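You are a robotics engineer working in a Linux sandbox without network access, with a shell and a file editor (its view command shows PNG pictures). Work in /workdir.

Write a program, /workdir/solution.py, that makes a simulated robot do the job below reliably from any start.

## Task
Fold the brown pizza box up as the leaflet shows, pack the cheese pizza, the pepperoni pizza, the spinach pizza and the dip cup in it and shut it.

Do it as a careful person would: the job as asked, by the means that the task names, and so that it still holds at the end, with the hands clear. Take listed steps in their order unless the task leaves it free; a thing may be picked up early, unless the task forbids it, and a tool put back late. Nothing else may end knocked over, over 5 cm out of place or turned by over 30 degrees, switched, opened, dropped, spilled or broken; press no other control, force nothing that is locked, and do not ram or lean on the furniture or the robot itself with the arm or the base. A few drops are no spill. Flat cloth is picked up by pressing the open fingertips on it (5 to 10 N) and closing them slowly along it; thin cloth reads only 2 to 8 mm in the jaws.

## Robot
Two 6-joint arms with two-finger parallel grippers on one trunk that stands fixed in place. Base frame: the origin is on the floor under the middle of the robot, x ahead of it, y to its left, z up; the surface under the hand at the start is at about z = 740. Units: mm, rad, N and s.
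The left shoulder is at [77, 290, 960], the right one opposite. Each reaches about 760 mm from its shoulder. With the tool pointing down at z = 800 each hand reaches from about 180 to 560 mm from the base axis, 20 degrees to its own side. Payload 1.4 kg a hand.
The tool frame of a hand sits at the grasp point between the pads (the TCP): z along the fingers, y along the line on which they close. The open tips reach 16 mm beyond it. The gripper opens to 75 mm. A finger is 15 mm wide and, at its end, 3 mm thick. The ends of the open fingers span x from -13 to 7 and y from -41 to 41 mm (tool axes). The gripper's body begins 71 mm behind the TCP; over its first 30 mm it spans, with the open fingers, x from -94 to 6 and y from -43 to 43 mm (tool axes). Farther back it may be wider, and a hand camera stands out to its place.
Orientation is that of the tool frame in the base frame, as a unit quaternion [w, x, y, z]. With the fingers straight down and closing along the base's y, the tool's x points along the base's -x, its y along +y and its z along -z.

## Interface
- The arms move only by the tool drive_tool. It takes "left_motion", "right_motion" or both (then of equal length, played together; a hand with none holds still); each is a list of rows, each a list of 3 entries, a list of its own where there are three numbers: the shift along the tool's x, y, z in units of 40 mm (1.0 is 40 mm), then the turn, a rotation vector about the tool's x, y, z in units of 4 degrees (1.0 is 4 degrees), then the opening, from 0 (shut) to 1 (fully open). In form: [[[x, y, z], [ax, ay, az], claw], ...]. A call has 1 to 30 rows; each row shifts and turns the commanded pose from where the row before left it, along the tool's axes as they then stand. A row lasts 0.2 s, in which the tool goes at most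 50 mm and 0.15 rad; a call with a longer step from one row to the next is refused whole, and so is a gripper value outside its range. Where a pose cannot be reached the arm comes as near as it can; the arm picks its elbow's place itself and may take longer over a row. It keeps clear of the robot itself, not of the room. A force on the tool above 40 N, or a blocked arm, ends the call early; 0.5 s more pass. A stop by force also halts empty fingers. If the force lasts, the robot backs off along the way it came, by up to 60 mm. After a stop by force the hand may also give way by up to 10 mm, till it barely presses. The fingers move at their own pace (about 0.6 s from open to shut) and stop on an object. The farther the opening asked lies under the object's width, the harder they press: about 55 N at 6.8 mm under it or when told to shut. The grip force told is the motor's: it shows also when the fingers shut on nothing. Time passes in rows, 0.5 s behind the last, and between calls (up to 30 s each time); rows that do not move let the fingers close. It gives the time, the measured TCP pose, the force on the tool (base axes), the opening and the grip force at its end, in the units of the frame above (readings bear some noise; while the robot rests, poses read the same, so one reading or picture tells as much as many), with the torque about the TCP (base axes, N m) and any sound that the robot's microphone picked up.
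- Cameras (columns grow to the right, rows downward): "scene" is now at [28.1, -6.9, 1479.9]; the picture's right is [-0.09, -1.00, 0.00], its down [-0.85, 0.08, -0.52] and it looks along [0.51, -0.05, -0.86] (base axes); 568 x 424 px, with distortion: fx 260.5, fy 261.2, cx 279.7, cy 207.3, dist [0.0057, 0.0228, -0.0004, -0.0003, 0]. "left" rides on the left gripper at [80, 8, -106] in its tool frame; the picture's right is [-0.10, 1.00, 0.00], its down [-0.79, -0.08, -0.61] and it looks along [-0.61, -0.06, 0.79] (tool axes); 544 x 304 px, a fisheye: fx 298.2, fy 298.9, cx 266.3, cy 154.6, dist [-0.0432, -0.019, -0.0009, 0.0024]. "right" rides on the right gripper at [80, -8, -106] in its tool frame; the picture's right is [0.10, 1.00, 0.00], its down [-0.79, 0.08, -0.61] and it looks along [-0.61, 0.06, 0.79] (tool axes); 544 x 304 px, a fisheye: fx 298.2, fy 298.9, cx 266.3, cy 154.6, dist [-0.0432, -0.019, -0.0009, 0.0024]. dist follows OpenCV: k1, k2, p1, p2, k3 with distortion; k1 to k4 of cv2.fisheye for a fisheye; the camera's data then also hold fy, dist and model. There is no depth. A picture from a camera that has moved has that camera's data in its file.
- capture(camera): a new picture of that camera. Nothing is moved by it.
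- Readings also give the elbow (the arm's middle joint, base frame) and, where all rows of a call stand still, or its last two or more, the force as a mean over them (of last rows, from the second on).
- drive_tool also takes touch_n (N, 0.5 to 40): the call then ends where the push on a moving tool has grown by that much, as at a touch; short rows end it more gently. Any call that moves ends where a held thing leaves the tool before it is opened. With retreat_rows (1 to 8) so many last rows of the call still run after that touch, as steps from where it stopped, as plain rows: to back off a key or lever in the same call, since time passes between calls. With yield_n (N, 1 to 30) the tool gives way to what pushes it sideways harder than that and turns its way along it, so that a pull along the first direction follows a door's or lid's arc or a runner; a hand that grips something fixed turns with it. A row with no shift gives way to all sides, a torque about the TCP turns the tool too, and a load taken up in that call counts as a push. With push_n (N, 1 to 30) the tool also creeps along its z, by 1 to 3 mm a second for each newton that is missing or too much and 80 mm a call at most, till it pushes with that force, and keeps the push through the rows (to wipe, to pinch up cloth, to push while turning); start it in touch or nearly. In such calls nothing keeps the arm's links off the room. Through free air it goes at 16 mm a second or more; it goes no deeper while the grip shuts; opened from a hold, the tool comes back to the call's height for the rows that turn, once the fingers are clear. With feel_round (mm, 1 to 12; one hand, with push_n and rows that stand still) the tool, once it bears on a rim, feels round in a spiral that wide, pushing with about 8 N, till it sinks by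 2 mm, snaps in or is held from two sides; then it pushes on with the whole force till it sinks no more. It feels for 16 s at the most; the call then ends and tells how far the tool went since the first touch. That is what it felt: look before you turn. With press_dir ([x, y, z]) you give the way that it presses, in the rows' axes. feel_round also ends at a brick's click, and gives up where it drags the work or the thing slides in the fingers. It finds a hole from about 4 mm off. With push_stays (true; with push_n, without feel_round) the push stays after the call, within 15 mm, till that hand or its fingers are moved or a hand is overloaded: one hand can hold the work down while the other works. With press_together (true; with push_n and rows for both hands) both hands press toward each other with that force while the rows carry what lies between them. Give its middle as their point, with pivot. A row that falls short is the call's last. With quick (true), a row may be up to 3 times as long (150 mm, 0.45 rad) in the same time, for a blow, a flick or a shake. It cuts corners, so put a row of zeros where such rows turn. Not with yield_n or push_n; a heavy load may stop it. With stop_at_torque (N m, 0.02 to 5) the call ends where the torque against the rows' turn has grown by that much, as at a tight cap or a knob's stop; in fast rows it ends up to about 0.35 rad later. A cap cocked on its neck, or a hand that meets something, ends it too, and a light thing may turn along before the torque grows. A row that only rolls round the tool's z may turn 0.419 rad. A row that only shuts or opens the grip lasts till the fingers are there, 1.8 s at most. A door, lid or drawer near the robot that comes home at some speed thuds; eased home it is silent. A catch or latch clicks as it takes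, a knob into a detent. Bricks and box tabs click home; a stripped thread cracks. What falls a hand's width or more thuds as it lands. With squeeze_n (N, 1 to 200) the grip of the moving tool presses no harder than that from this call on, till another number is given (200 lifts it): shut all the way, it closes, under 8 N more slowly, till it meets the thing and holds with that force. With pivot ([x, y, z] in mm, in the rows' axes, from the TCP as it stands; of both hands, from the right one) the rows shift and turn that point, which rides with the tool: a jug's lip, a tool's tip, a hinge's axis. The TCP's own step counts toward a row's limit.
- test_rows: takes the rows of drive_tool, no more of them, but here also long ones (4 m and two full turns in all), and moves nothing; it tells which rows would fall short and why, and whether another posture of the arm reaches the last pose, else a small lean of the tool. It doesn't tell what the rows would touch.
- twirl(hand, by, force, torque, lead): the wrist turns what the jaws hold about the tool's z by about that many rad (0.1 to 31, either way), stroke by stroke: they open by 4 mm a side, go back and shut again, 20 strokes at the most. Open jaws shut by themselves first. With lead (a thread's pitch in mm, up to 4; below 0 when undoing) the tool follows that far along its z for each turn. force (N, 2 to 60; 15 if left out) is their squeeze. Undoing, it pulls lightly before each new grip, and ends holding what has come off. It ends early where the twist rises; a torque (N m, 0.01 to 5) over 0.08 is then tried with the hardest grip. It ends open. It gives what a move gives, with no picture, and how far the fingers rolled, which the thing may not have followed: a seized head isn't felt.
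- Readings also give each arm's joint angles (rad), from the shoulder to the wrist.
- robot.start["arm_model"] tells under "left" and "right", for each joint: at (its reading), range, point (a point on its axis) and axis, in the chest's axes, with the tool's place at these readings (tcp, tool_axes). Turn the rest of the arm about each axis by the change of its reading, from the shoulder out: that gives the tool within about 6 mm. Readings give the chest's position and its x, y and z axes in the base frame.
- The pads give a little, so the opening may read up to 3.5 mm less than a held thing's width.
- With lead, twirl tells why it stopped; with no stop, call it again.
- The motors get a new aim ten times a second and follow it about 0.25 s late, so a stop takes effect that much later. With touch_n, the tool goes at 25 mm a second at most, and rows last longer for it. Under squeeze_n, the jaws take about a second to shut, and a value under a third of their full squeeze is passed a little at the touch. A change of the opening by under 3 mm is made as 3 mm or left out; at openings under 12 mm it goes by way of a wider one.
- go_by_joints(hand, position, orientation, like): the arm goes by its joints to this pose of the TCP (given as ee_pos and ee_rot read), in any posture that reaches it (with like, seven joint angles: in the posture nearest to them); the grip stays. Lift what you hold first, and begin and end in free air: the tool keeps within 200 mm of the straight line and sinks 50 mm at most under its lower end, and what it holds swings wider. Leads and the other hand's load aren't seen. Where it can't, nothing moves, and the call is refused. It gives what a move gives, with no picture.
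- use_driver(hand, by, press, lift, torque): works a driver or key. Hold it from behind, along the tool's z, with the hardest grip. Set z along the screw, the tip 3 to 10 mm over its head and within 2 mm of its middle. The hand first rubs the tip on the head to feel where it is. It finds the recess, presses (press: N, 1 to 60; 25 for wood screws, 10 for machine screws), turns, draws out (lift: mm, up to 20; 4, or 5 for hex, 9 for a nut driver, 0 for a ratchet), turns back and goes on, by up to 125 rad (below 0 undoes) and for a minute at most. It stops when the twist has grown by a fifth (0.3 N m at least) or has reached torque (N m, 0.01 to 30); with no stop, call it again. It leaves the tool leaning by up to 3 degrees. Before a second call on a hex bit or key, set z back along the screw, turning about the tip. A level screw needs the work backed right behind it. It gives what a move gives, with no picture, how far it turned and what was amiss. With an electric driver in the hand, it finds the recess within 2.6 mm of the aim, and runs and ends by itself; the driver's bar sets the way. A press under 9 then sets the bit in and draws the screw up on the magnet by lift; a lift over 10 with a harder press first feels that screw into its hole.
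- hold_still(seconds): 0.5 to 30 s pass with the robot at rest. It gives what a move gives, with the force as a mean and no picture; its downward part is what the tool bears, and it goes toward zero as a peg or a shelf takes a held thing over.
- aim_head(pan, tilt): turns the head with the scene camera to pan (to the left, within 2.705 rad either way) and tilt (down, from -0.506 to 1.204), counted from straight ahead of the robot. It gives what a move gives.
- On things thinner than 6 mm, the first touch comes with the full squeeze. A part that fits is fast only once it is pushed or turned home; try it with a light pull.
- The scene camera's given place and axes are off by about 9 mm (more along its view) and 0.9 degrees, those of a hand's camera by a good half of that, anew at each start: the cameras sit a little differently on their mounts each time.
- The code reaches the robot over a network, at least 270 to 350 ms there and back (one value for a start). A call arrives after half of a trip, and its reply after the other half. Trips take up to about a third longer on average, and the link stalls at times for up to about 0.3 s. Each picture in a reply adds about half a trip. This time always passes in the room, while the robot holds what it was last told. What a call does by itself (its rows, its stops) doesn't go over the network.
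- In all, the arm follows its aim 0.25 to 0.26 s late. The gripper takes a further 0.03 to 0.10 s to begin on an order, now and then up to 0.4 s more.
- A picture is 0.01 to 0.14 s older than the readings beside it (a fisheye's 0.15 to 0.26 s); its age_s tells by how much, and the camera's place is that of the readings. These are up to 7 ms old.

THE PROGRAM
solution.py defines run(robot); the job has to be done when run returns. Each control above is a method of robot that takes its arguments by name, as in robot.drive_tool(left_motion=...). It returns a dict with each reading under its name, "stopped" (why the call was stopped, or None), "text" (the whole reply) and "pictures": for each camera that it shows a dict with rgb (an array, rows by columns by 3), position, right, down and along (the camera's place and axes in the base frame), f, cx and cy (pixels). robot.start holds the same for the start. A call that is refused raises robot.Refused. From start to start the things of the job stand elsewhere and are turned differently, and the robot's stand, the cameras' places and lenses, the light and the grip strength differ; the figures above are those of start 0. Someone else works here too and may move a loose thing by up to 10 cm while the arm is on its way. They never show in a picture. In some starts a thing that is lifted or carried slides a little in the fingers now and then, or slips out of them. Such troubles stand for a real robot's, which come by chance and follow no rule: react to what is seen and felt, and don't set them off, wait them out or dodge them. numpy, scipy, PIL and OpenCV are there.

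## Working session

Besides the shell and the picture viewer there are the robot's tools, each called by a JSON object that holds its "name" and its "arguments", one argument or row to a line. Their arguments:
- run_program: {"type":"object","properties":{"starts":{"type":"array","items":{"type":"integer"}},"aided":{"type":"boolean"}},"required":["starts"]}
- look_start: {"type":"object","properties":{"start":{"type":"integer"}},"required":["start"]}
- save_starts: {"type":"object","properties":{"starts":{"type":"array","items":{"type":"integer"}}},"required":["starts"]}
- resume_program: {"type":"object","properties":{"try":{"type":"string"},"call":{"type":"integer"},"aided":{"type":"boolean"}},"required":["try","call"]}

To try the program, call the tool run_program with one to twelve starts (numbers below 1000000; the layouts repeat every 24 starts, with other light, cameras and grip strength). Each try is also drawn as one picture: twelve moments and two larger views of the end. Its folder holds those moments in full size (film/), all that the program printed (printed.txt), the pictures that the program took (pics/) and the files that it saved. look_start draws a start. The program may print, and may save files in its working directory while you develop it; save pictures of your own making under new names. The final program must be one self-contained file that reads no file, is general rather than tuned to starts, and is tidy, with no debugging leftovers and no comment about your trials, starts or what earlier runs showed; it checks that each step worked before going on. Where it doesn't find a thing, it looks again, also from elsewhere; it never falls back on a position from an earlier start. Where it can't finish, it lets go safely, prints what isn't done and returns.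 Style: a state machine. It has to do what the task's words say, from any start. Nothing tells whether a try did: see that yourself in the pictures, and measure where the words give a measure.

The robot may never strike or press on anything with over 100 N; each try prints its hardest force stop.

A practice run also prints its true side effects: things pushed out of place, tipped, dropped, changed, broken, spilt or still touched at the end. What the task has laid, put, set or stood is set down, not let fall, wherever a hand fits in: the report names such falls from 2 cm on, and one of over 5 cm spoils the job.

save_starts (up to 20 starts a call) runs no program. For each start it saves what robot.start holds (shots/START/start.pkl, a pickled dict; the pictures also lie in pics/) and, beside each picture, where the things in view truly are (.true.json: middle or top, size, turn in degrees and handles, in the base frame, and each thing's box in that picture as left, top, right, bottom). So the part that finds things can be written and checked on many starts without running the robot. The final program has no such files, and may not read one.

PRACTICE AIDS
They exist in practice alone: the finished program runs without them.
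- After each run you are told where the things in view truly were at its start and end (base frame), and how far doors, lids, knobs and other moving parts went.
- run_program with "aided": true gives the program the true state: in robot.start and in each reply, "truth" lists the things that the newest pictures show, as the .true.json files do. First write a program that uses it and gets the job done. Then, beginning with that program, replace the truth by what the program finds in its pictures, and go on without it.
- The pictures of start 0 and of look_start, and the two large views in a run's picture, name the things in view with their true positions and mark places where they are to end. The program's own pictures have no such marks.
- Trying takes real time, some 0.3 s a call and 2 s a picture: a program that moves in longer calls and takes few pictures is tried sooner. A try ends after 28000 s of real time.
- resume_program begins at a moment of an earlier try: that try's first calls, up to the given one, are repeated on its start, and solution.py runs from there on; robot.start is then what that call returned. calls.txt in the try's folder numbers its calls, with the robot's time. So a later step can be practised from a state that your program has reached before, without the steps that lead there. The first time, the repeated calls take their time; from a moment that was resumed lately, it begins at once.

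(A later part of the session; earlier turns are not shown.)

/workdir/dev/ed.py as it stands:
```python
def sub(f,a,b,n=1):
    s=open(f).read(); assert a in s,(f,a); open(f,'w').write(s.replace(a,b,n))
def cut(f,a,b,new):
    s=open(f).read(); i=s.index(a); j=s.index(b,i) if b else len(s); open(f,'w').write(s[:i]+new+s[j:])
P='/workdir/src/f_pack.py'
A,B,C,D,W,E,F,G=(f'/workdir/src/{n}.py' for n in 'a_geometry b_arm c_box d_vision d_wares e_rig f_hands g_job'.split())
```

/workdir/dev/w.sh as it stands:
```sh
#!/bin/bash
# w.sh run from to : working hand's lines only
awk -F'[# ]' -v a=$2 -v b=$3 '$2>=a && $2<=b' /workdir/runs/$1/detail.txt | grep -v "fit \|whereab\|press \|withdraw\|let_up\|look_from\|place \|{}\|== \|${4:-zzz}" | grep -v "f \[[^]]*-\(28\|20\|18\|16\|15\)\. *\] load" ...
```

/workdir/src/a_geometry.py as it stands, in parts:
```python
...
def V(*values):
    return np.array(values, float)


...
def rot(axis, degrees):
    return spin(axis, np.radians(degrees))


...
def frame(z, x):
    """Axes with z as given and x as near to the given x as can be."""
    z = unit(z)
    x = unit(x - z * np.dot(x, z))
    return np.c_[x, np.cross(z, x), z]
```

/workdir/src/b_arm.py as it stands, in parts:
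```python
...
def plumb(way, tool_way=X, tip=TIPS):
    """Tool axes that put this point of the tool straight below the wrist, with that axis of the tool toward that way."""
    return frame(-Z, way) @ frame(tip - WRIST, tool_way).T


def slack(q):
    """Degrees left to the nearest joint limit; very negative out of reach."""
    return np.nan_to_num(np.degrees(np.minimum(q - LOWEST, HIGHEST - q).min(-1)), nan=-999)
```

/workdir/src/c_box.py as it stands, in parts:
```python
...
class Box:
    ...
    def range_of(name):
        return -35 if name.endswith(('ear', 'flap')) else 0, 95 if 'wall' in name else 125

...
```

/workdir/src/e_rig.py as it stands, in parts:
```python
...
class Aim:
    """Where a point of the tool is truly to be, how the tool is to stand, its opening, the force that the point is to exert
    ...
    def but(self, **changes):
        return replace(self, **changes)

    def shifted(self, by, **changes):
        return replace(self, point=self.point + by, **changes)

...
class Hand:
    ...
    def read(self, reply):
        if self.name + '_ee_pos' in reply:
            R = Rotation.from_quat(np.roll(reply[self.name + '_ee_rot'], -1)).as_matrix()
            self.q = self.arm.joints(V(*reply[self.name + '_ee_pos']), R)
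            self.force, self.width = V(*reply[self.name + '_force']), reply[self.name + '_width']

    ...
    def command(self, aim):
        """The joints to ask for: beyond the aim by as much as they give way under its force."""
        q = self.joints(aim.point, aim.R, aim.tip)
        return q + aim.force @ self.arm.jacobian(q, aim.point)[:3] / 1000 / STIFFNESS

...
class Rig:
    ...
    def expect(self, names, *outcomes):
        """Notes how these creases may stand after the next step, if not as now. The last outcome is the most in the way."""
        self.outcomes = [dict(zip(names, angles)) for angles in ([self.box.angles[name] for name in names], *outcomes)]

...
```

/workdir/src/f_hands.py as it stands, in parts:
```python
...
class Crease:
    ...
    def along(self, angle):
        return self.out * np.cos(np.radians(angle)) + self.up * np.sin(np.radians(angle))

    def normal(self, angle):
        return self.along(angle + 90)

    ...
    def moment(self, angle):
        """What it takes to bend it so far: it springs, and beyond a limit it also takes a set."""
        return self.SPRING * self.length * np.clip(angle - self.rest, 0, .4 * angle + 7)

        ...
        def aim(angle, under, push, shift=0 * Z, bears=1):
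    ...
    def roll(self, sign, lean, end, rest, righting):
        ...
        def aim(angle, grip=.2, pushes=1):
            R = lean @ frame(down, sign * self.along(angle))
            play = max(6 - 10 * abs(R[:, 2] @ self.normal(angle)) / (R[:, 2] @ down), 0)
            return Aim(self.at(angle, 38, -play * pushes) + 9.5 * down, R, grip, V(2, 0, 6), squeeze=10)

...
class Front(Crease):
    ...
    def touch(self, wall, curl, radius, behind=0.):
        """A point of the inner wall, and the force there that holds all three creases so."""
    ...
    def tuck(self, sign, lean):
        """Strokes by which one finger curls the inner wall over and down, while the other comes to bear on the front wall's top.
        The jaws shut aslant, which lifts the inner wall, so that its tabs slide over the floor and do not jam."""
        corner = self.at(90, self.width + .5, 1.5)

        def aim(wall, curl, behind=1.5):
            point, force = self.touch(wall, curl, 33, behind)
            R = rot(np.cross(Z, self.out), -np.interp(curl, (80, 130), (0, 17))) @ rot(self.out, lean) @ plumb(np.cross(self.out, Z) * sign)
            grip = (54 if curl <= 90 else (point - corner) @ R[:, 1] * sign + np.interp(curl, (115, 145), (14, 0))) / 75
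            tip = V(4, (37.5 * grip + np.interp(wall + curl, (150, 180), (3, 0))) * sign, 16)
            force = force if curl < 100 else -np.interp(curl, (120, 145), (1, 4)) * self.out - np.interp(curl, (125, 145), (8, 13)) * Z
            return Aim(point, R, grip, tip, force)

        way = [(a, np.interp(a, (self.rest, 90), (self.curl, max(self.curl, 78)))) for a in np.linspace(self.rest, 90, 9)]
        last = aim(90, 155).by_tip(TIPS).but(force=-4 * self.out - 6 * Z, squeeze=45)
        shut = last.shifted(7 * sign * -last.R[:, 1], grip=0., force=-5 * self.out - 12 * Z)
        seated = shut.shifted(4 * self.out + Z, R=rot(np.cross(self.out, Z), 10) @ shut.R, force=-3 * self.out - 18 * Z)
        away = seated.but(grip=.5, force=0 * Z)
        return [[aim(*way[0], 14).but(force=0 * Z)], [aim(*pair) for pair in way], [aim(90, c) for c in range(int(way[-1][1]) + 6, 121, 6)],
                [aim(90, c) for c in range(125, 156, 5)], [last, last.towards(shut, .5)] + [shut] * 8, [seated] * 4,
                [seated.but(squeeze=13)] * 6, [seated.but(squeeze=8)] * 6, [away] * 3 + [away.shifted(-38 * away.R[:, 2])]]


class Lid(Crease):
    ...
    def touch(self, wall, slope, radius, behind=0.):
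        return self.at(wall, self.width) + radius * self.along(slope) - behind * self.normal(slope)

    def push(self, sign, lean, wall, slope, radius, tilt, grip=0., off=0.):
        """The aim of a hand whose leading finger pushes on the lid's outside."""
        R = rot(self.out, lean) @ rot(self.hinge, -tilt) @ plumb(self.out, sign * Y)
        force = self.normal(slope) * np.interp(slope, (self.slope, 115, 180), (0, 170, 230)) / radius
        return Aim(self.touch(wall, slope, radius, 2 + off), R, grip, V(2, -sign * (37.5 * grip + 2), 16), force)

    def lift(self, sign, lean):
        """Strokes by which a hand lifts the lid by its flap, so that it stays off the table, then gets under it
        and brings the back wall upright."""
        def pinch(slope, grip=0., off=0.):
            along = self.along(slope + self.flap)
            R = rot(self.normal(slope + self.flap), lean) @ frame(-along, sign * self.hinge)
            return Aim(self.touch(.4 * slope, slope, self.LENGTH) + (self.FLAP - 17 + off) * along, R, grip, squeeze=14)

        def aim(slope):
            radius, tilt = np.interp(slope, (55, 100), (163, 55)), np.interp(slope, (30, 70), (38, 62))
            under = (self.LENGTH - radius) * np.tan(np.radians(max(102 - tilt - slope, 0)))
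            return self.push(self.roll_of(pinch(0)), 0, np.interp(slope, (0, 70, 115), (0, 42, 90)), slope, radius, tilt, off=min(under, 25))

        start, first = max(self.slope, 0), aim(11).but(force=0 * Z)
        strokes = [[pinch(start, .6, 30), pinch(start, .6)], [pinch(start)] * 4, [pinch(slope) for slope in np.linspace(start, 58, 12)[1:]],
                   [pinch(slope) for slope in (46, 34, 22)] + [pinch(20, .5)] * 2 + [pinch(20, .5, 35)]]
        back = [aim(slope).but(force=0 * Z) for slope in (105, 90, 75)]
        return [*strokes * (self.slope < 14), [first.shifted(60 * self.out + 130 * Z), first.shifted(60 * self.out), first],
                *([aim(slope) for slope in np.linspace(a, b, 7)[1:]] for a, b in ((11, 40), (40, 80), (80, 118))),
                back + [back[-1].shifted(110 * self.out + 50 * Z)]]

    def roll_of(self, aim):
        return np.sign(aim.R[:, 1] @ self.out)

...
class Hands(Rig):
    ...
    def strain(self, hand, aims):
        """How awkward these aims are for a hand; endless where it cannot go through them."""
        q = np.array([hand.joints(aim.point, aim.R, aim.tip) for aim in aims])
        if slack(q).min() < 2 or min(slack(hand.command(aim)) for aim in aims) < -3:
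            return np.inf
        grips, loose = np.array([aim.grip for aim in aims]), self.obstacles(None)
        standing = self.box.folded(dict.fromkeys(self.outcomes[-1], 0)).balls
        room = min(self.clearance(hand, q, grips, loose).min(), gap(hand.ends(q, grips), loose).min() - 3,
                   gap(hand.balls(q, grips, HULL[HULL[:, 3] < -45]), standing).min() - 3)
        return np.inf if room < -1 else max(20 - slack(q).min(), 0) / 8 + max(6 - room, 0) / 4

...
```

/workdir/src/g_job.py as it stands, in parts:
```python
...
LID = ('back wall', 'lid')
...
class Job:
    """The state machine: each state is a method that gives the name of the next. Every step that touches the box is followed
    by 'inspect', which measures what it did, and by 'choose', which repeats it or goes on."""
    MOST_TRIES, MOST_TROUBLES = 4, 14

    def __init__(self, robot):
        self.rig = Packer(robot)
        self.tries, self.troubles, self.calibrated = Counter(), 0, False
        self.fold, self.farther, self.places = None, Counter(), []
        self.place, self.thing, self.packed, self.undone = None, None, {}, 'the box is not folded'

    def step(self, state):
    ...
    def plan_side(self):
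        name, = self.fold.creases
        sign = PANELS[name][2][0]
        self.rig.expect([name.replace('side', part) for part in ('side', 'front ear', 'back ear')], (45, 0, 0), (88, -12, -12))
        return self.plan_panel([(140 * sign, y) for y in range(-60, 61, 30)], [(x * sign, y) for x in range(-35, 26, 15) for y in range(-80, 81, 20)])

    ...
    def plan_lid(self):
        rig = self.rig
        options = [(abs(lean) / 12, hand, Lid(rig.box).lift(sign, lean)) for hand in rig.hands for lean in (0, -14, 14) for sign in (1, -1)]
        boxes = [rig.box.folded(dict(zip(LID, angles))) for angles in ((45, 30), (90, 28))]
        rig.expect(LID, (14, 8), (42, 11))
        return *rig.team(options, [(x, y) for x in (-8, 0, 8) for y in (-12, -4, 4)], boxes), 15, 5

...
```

```bash
cd /workdir; export OMP_NUM_THREADS=1 OPENBLAS_NUM_THREADS=1
(NOLOOK=1 FIRST=pack nohup python3 dev/dry.py $(seq 0 23) > /tmp/dry_flat.txt 2>&1 &) ; (UP=1 NOLOOK=1 FIRST=lid nohup python3 dev/dry.py $(seq 0 23) > /tmp/dry_up.txt 2>&1 &)
W=170 dev/w.sh 084_start20 87 108 | grep -v "land"; grep "^#\(9[0-9]\|10[0-9]\) bend" runs/084_start20/detail.txt | grep " -27" | cut -c1-150 | tail -3; W=170 dev/w.sh 084_start20 141 162 | grep -v land; echo; W=170 dev/w.sh 084_start0 236 255 | grep -v land
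```

```text
#87 team 4.4 left [148 -60 0] [-0.19, -0.26, -0.95] holder [-35 -80 3] [0.65, 0.25, -0.72]
#92 bear_down r [-35.9 -79.9 3.4] off [-1.5 1.4 -5.5] f [0 0 -27] load [-1.4 1.3 -24.5] w 0.0 
#93 bear_down r [-35.9 -79.9 1.7] off [-1.3 1.8 -4.2] f [0 0 -27] load [-0.1 0.7 -26.2] w 0.0 
#101 l [147.9 -59.7 -1.3] off [0.6 -2.1 -0.3] f [0 0 -7] load [0.9 1.1 -7.7] w 74.7 
#101 r [-35.9 -79.9 1.7] off [-0.9 1.9 -4.1] f [0 0 -27] load [-0.3 0.7 -26.3] w 0.0 
#102 l [139.9 -59.7 -1.3] off [-10.7 -1.5 -3.4] f [-22 -2.5 -7] load [-19.4 -2.6 -4.1] w 75.0 
#102 r [-35.9 -79.9 1.7] off [5.9 2.5 -1.9] f [13.2 1.5 -27] load [6 3 -21.3] w 0.0 
#103 l [146.3 -59.7 16.8] off [-0.9 1.1 -1.8] f [0 0 0] load [1.2 0 1.1] w 74.7 
#103 r [-35.9 -79.9 1.7] off [7 8.1 -3.5] f [0 0 -27] load [-7 0.3 -22.8] w 0.0 
#104 l [148.2 -59.7 -1.3] off [-3.7 -0.2 -0.9] f [0 0 -7] load [1.1 0 -6.7] w 74.7 
#104 r [-35.9 -79.9 1.7] off [7 8.2 -3.5] f [0 0 -27] load [-6.6 0.1 -23.3] w 0.0 
#105 l [139.3 -59.7 -1.3] off [-1.6 2.9 -1.8] f [-12 -1.4 -7] load [-11.8 -2.5 -4.5] w 75.0 
#105 r [-35.9 -79.9 1.7] off [9.9 8 -1.3] f [7.2 0.8 -27] load [-2.2 1.5 -21.4] w 0.0 
#106 l [128.5 -59.7 22] off [-38.3 -10.8 1.7] f [-9.4 -1.2 7.1] load [0.9 1 2.9] w 74.7 
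#106 r [-35.9 -79.9 1.7] off [9 7.9 -2] f [5.6 0.7 -27] load [-2.1 0.3 -21.9] w 0.0 
#107 l [128.5 -59.7 22] off [-0.5 0.2 1.3] f [0 0 0] load [1.3 0.3 -2.6] w 74.7 
#107 r [-35.9 -79.9 1.7] off [7.1 8.2 -3.1] f [0 0 -27] load [-6.4 -0.2 -23.2] w 0.0 
#105 bend r aim [-35.9 -79.9   1.7] off [ 9.9  8.  -1.3] f [  7.2   0.8 -27. ] load [ -2.2   1.5 -21.4] F [ 0.9 -0.8 15.3] w 0.0 
#106 bend r aim [-35.9 -79.9   1.7] off [ 9.   7.9 -2. ] f [  5.6   0.7 -27. ] load [ -2.1   0.3 -21.9] F [ 1.8  0.2 18.1] w 0.0 
#107 bend r aim [-35.9 -79.9   1.7] off [ 7.1  8.2 -3.1] f [  0.   0. -27.] load [ -6.4  -0.2 -23.2] F [ 6.5 -1.7 16.9] w 0.0 
#141 team 3.4 left [148 -60 0] [-0.18, -0.26, -0.95] holder [-35 -80 3] [0.48, 0.25, -0.84]
#146 bear_down r [-35.4 -79.9 4.1] off [-5 3.8 -6.1] f [0 0 -27] load [0.9 0.6 -26.6] w 0.0 
#154 l [148 -60 -1.2] off [-1.6 -1.6 -0.2] f [0 0 -7] load [0.3 0.4 -7.3] w 75.0 
#154 r [-35.4 -79.9 4.1] off [-4.8 3.7 -6.1] f [0 0 -27] load [0.9 0.7 -26.7] w 0.0 
#155 l [140 -60 -1.2] off [-11.4 -2.1 -3.7] f [-22 -2.5 -7] load [-20 -2.7 -3] w 75.0 
#155 r [-35.4 -79.9 4.1] off [0.9 3.5 -3] f [13.2 1.5 -27] load [10.2 2.4 -23.1] w 0.0 
#156 l [146.5 -60 17] off [-0.2 1.4 2.4] f [0 0 0] load [0.5 -0.3 -3.2] w 75.0 
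#156 r [-35.4 -79.9 4.1] off [-4.7 3.6 -6.1] f [0 0 -27] load [1 0.9 -27.3] w 0.0 
#157 l [148.3 -60 -1.2] off [-4.4 -0.5 -0] f [0 0 -7] load [0.4 -0.3 -7.1] w 74.7 
#157 r [-35.4 -79.9 4.1] off [-4.7 3.7 -6.1] f [0 0 -27] load [0.9 0.8 -27.1] w 0.0 
#158 l [139.4 -60 -1.2] off [-2.6 1.7 -1.4] f [-12 -1.4 -7] load [-11.1 -2 -5.6] w 75.0 
#158 r [-35.4 -79.9 4.1] off [-1.7 3.2 -4.2] f [7.2 0.8 -27] load [6.9 1.2 -25.8] w 0.0 
#159 l [128.7 -60 22.1] off [-5.6 0.4 -0.3] f [-9.4 -1.1 7.1] load [-6.8 -1.1 6] w 75.0 
#159 r [-35.4 -79.9 4.1] off [-2.9 3.8 -5.3] f [5.6 0.7 -27] load [5.4 1.4 -25.7] w 0.0 
#160 l [103.2 -60 36.1] off [-4 0 0.1] f [-6.9 -1 3.1] load [-5.3 -1 2] w 56.4 
#160 r [-35.4 -79.9 4.1] off [-3.4 4.3 -5.7] f [4.1 0.6 -27] load [4.4 1.2 -26.4] w 0.0 
#161 l [89.3 -60 36] off [-2.9 -0.3 -0.2] f [-6.9 -1.1 0.5] load [-6.1 -1.2 0] w 37.5 
#161 r [-35.4 -79.9 4.1] off [-3.1 4.5 -5.5] f [4.1 0.7 -27] load [3.6 1.5 -25.5] w 0.0 
#162 l [79.3 -60 31.3] off [-9.9 -0.9 -2] f [-6.9 -1.2 -2.9] load [-4.6 -1.5 -1.4] w 33.8 
#162 r [-35.4 -79.9 4.1] off [-3.3 4.5 -5.5] f [4.1 0.7 -27] load [3.9 1.7 -26] w 0.0 

#236 got 53/52 48/48 18/15
#236 {near front ear: 87, front wall: 52, wall top: 48, inner wall: 15}
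#236 team 1.7 right [0 -119.1 82.1] [0.25, 0.0, -0.97] holder [0 120 3] [-0.0, -0.49, -0.87]
#244 r [0 -119.1 82.1] off [-2.1 0.4 3.1] f [0 0 0] load [1.9 1.3 -7.9] w 53.6 
#245 r [0 -58.1 60.4] off [-2.7 7 3.8] f [0 3.7 -1.4] load [1.5 1.7 -4.3] w 53.6 
#246 r [0 -60.3 33.5] off [-2.5 6.1 -0.2] f [0 1 -8] load [0.7 -1.3 -9.1] w 53.6 
#247 r [0 -74.3 19.4] off [-2.9 5 -0.7] f [0 4 -13] load [1.1 1.7 -16.2] w 32.0 
#248 goes on after stopped in row 1 (right hand): the held thing left the tool; the commanded pose is now the measured one
#249 r [1.9 -96 26.5] off [-3.6 4.2 -1.9] f [0 5 -12] load [1.3 3.9 -8.8] w 14.0 
#253 over {near front ear: 90, front wall: 90, wall top: 90, inner wall: 90}
#255 r [-7.4 -83.3 60.4] off [-1.2 1.6 -3.2] f [0 0 0] load [-0.3 0.8 5.2] w 38.0 
```

```bash
cd /workdir; W=170 dev/w.sh 084_start0 589 622 | grep -v land; grep "^#\(59[0-9]\|60[0-9]\|61[0-9]\) bend r" runs/084_start0/detail.txt | cut -c1-150 | tail -3; grep "place" runs/084_start0/detail.txt | cut -c1-60 | tail -9;  W=170 dev/w.sh 084_start0 321 345 | grep -v land
```

```text
#589 team 7.3 left [0 348.2 49.6] [0.24, -0.38, -0.89] holder [0 -4 3] [-0.0, 0.7, -0.72]
#596 l [0 336.4 22] off [-3.5 4.9 5.1] f [0 0 0] load [3.8 -10 -21.2] w 44.0 
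#597 l [0 336.4 22] off [-3.1 3.3 5.1] f [0 0 0] load [3.5 -9.9 -22.2] w 2.4 
#599 l [0 224.9 194.1] off [-1.5 1.1 3.4] f [0 0 0] load [-0.2 0.1 0.1] w 2.4 
#601 l [0 319.3 128.1] off [-1.2 3.4 2.2] f [0 0 0] load [0.9 -1.8 -7.3] w 37.2 
#603 l [0 309.2 11.6] off [-1.7 2.2 3.6] f [0 0 0] load [3 -7.6 -9.6] w 0.0 
#604 l [0 270.6 119.1] off [0.1 5.3 1.1] f [0 -0.2 0.3] load [2.7 -7.8 -4.7] w 0.0 
#606 l [0 145.4 140.6] off [-3.7 1.6 6.4] f [0 -1.1 0.2] load [5.3 -10.8 -2.9] w 0.0 
#607 l [0 72.5 98.8] off [-5.5 0.8 7.2] f [0 -2.8 -1.5] load [3.3 -10.1 -5.3] w 0.0 
#608 over {near wing: 110, lid: 87, back wall: 43, far wing: 111}
#610 l [0 270.7 197.2] off [-1.5 2.8 2.1] f [0 0 0] load [3.9 -6.2 -2.1] w 0.0 
#622 got 24/19 40/46
#606 bend r aim [ 0.2 -4.   3.9] off [ 0.1 -0.9 -1.9] f [ -0.    0.7 -15. ] load [  0.3   2.2 -16.7] F [ 0.7 -1.8 16.3] w 0.0 
#607 bend r aim [ 0.2 -4.   3.9] off [ 0.3 -0.5 -1.5] f [ -0.    1.7 -15. ] load [  0.1   2.4 -15.6] F [ 1.3 -1.  12.4] w 0.0 
#610 bend r aim [ 0.2 -4.   3.9] off [-0.1 -0.9 -1.8] f [  0.   0. -15.] load [  0.1   1.  -16.1] F [-2.4 -1.4 13.4] w 0.0 
#528 place [395. -84. 740.] 0 34 286.0 644.0 {'dip ': [415.0
#544 place [395. -84. 740.] 0 34 286.0 644.0 {'chee': [440.0
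#567 place [395. -84. 740.] 0 14 282.0 644.0 {'chee': [436.0
#589 place [395. -84. 740.] 0 19 282.0 644.0 {'chee': [431.0
#614 place [395. -84. 740.] 0 19 282.0 644.0 {'chee': [432.0
#664 place [395. -84. 740.] 0 9 286.0 648.0 {'pepp': [363.0,
#713 place [395. -84. 740.] 0 23 286.0 648.0 {'pepp': [367.0
#762 place [395. -84. 740.] 0 39 286.0 644.0 {'pepp': [367.0
#812 place [395. -84. 740.] 0 61 282.0 644.0 {'pepp': [367.0
#321 got 89/89
#321 team 4.0 left [135.7 290 0] [-0.19, -0.26, -0.95] holder [-35 310 3] [0.63, 0.17, -0.75]
#326 bear_down r [-35 310 8.1] off [-3.8 -2.6 -6.6] f [0 0 -27] load [0.8 -0.3 -26.6] w 0.0 
#334 l [135.8 289.9 -2.1] off [-0.3 4 -0.5] f [0 0 -7] load [0.4 -1.3 -7.1] w 74.4 
#334 r [-35 310 8.1] off [-3.7 -2.6 -6.7] f [0 0 -27] load [0.4 -0.4 -25.9] w 0.0 
#335 l [127.8 289.9 -2.1] off [-7.5 5.1 -2.8] f [-22 2.7 -7] load [-20.3 1.2 -3.2] w 75.2 
#335 r [-35 310 8.1] off [2.9 -4.9 -5.6] f [13.2 -1.6 -27] load [7.9 -3.2 -19.7] w 0.0 
#336 l [83.7 290.7 8.7] off [0 0 0] f [0 0 0] load [0 0 0] w 75.2 
#336 r [-31.2 304.6 3.4] off [0 0 0] f [0 0 0] load [0 0 0] w 0.0 
```

```bash
cd /workdir; python3 - <<'E'
exec(open('/workdir/dev/ed.py').read())
cut(F,"        def aim(slope):\n            radius, tilt","    def roll_of(",'''        def aim(wall, slope, radius):
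            tilt = np.interp(slope, (30, 58), (38, 62))
            under = (self.LENGTH - radius) * np.tan(np.radians(max(102 - tilt - slope, 0)))
            pushed = self.push(self.roll_of(pinch(0)), 0, wall, slope, radius, tilt, off=min(under, 25))
            return pushed.but(force=self.normal(slope) * self.moment(wall) / (radius + self.width))

        def way(*marks):
            return [aim(*mark) for a, b in zip(marks, marks[1:]) for mark in np.linspace(a, b, 6)[1:]]

        start, lid = max(self.slope, 0), max(self.slope - self.rest, 11)
        under, raised, near = (5, 11, 163), (30, 58, 163), (52, 52 + lid, 5)
        first = aim(*under if self.slope < 54 else (self.rest, self.slope, 5)).but(force=0 * Z)
        strokes = [[pinch(start, .6, 30), pinch(start, .6)], [pinch(start)] * 4, [pinch(slope) for slope in np.linspace(start, 58, 12)[1:]],
                   [pinch(slope) for slope in (46, 34, 22)] + [pinch(20, .5)] * 2 + [pinch(20, .5, 35)]] * (self.slope < 14)
        strokes.append([first.shifted(150 * self.out + 90 * Z if self.slope >= 54 else 60 * self.out + 130 * Z), first.shifted(60 * self.out), first])
        strokes += [way(under, raised), way(raised, (37, 62, 90), near)] * (self.slope < 54)
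        back = [aim(wall, wall + lid, 5).but(force=0 * Z) for wall in (80, 65, 50)]
        return [*strokes, way(near, (70, 70 + lid, 5), (93, 93 + lid, 5)), back + [back[-1].shifted(150 * self.out + 50 * Z)]]

''')
sub(F,'''so that it stays off the table, then gets under it
        and brings the back wall upright."""''','''so that it stays off the table, then gets under it,
        slides down to its crease and brings the back wall upright."""''')
sub(G,"((45, 30), (90, 28))]","((45, 20), (90, 14))]")
sub(G,"rig.expect(LID, (14, 8), (42, 11))","rig.expect(LID, (14, 8), (30, 30), (50, 11))")
# tuck
cut(F,"        def aim(wall, curl, behind=1.5):","        last = aim(90, 155)",'''        def aim(wall, curl, behind=1.5):
            point, force = self.touch(wall, curl, 33, behind)
            R = rot(np.cross(Z, self.out), -np.interp(curl, (105, 145), (0, 17))) @ rot(self.out, lean) @ plumb(np.cross(self.out, Z) * sign)
            grip = (58 if curl <= 100 else (point - corner) @ R[:, 1] * sign + np.interp(curl, (118, 145), (19, 0))) / 75
            tip = V(4, (37.5 * grip + np.interp(wall + curl, (150, 180), (3, 0))) * sign, 16)
            force = force if curl < 100 else -np.interp(curl, (120, 145), (1, 4)) * self.out - np.interp(curl, (125, 145), (8, 13)) * Z
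            return Aim(point, R, grip, tip, force)

        way = np.linspace((self.rest, self.curl), (90, np.clip(self.curl + 34, 78, 98)), 9)
''')
# ear
sub(F,"R = lean @ frame(down, sign * self.along(angle))","R = lean @ frame(down, sign * self.along(max(angle, self.rest + 25 if self.rest < -30 else -5 if self.rest < 0 else 0)))")
sub(F,"max(angle, self.rest + 25 if self.rest < -30 else -5 if self.rest < 0 else 0)","max(angle, -8)")
sub(F,"""        if slack(q).min() < 2 or min(slack(hand.command(aim)) for aim in aims) < -3:
""","""        loaded = min(slack(hand.command(aim)) for aim in aims)
        if slack(q).min() < 2 or loaded < -2:
""")
sub(F,"/ 8 + max(6 - room, 0) / 4","/ 8 + max(3 - loaded, 0) / 2 + max(6 - room, 0) / 4")
sub(G,"MOST_TRIES, MOST_TROUBLES = 4, 14","MOST_TRIES, MOST_TROUBLES = 5, 25")
sub(C,"return -35 if name","return -50 if name")
sub(G,"(45, 0, 0), (88, -12, -12))","(45, 0, 0), (86, -10, -10), (91, -28, -28))")
E
sleep 420; grep -v "^The box" /tmp/dry_flat.txt | sed 's/pack//g; s/ t=.*//; s/\. / /g; s/\.\]/]/g' | cut -c1-210; echo; grep -v "^The box" /tmp/dry_up.txt | sed 's/pack//g; s/ t=.*//; s/^\([0-9]*\) .*lid[0-9.]*/\1/' | cut -c1-150
```

```text
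0 278.0 shift[385 -84] h55 (0.0,0) h67 (0.6,0) h66 (2.3,0) h66 (2.2,0) lid5.4 shut
1 278.0 shift[385 -24] h63 (0.0,0) h64 (0.4,0) h62 (2.2,0) h67 (2.2,0) lid4.5 shut
2 238.0 shift[395 -84] h64 (5.4,36) h63 (4.1,22) h64 (1.1,12) h66 (0.0,0) lid5.5 shut
3 270.0 shift[380   6] shift[395 -78] h58 (0.0,0) h64 (0.6,0) h66 (2.8,12) h66 (2.2,0) lid5.4 shut
4 282.0 shift[385 -84] h58 (0.0,0) h63 (4.1,30) h66 (2.9,12) h67 (0.0,0) lid5.4 shut
5 330.0 shift[385 -84] shift[432 -84] h59 (4.4,30) h67 (0.0,0) h205 (5.9,36) h67 (2.7,12) lid5.9 shut
6 326.0 shift[395 -42] shift[428 -84] h58 (0.2,0) h65 (3.9,22) h63 (3.0,22) h67 (0.0,0) lid5.9 shut
7 274.0 shift[380 -60] h63 (0.5,0) h66 (1.4,0) h66 (2.2,0) h65 (11.1,42) lid4.9 shut
8 290.0 shift[385 -84] h65 (2.9,22) h82 (4.1,30) h58 (0.0,0) h67 (0.0,0) lid5.4 shut
9 326.0 shift[385 -84] shift[428 -84] h65 (3.0,22) h67 (0.1,0) h63 (3.5,22) h68 (2.6,12) lid5.9 shut
10 230.0 shift[395 -84] h55 (0.0,0) h66 (0.4,0) h66 (2.2,0) h68 (2.2,0) lid5.5 shut
11 270.0 shift[380 -54] h131 (3.0,22) h67 (2.9,12) h64 (0.9,12) h67 (2.2,0) lid4.8 shut
12 286.0 shift[395 -84] h65 (3.0,22) h66 (0.4,0) h58 (0.0,0) h65 (2.5,12) lid5.5 shut
13 238.0 shift[395 -96] h55 (0.0,0) h67 (0.6,0) h63 (2.2,0) h68 (2.4,0) lid5.7 shut
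14 278.0 shift[385 -84] h65 (2.9,22) h63 (4.1,30) h63 (3.7,22) h68 (0.0,0) lid5.4 shut
15 242.0 shift[ 400 -144] h52 (1.5,12) h63 (1.0,0) h66 (3.1,22) h64 (2.6,30) lid make_room6.5 shift[ 355 -126] lid6.8 shut
16 334.0 shift[395 -84] shift[436 -84] h58 (0.6,12) h65 (6.3,36) h64 (2.9,22) h66 (2.8,22) lid6.0 shut
17 346.0 shift[395 -84] shift[448 -84] h62 (5.7,36) h65 (7.7,42) !!: the spinach pizza cannot be taken into the box   h65 (2.8,22) lid make_room5.4 shift[448 -66] lid6.4 shut
18 219.59999999999997 shift[ 395 -132] h55 (1.5,12) h67 (0.6,0) h64 (3.2,22) h65 (2.6,22) lid make_room6.1 shift[ 375 -114] lid5.9 shut
Not finished: the box is not shut
19 330.0 shift[ 395 -162] shift[ 432 -144] h56 (1.3,12) h67 (2.8,0) h63 (4.6,30) h63 (2.2,30) lid make_room give_up
20 218.0 shift[385  72] h64 (3.0,12) h119 (3.0,22) h115 (6.1,36) h128 (0.4,0) lid5.2 shut
21 267.59999999999997 shift[375  84] h66 (0.7,0) h58 (0.0,0) h66 (3.0,0) h65 (1.6,22) lid5.3 shut
22 242.0 shift[355 -66] h58 (0.0,0) h67 (0.8,0) h66 (2.0,0) h66 (2.2,0) lid4.9 shut
23 290.0 shift[395 -84] h58 (0.0,0) h64 (0.4,0) h66 (2.8,12) h66 (2.5,12) lid5.5 shut

0 h197 (0.0,0) h67 (0.6,0) h137 (2.4,0) h66 (2.2,0) shut
1 h197 (0.0,0) h64 (0.4,0) h216 (2.2,0) h67 (2.2,0) shut
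2 h188 (8.5,36) h66 (4.1,22) h212 (1.1,12) h66 (4.3,22) shut
3 h201 (0.0,0) h64 (0.6,0) h191 (2.8,12) h66 (2.2,0) shut
4 h193 (0.0,0) h63 (4.1,30) h165 (2.9,12) h67 (0.0,0) shut
5 h213 (4.4,30) h67 (0.0,0) h191 (7.9,36) h66 (4.1,22) shut
6 h231 (0.2,0) h65 (3.9,22) h231 (3.0,22) h67 (0.0,0) shut
7 h151 (0.5,0) h66 (1.4,0) h104 (2.2,0) h65 (11.1,42) shut
8 h154 (2.9,22) h82 (4.1,30) h184 (0.0,0) h67 (0.0,0) shut
9 h209 (3.0,22) h67 (0.1,0) h230 (3.5,22) h68 (2.6,12) shut
10 h195 (0.0,0) h66 (0.4,0) h136 (2.2,0) h68 (2.2,0) shut
11 h156 (3.0,22) h67 (2.9,12) h213 (0.9,12) h67 (2.2,0) shut
12 h154 (3.0,22) h66 (0.4,0) h195 (0.0,0) h65 (2.5,12) shut
13 h199 (0.0,0) h67 (0.6,0) h153 (2.2,0) h68 (2.4,0) shut
14 h154 (2.9,22) h63 (4.1,30) h195 (3.7,22) h68 (0.0,0) shut
15 h227 (0.0,0) h65 (0.0,0) h138 (1.7,0) h68 (2.6,0) shut
16 h231 (0.6,12) h65 (6.3,36) h230 (2.9,22) h66 (2.8,22) shut
17 h198 (6.6,36) h62 (8.4,42) !!: the spinach pizza cannot be taken into the box   h65 (2.7,22) shut
18 h230 (0.0,0) h67 (0.0,0) h233 (1.7,0) h67 (2.6,0) shut
Not finished: the box is not shut
19 make_room give_up
20 h64 (3.0,12) h158 (3.0,22) h115 (6.1,36) h203 (0.5,12) shut
21 h66 (0.7,0) h194 (0.0,0) h66 (3.0,0) h155 (1.6,22) shut
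22 h158 (0.0,0) h67 (0.8,0) h157 (2.2,0) h66 (2.2,0) shut
23 h197 (0.0,0) h64 (0.4,0) h195 (2.8,12) h66 (2.5,12) shut
```

```bash
cd /workdir; ls; wc -l src/*; cat dev/b.sh; ls runs 2>/dev/null | tail -5
```

```text
dev
pics
runs
shots
solution.py
src
start0
    68 src/a_geometry.py
   109 src/b_arm.py
   138 src/c_box.py
   264 src/d_vision.py
    80 src/d_wares.py
   386 src/e_rig.py
   464 src/f_hands.py
   165 src/f_pack.py
   350 src/g_job.py
  2024 total
#!/bin/bash
# b.sh [stop-before-state] [run-dir call [first-state]]
cd /workdir; cat src/[a-z]_*.py dev/hook.py ${EXP:+dev/$EXP.py} > solution.py
python3 - "$@" >> solution.py <<'P'
import sys,base64,glob,os
print('MOST =',os.environ.get('MOST',999)); print('PEEK =',os.environ.get('PEEK',0)); print('CHEAT =',os.environ.get('CHEAT',0)); print('EXTRA =',os.environ.get('EXTRA',0))
a=sys.argv[1:]+['']*4
print(f'LAST = {a[0]!r}; FIRST = {a[3]!r}')
if a[1]: print(f'RESUME = ({int(a[2])}, {base64.b64encode(__import__("zlib").compress(open(glob.glob(f"/workdir/runs/{a[1]}/ck{int(a[2]):04d}.pkl")[0],"rb").read()))!r})')
else: print('RESUME = None')
P
python3 -c "compile(open('/workdir/solution.py').read(),'s','exec')"
082_start5
083_start5
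084_start0
084_start2
084_start20
```

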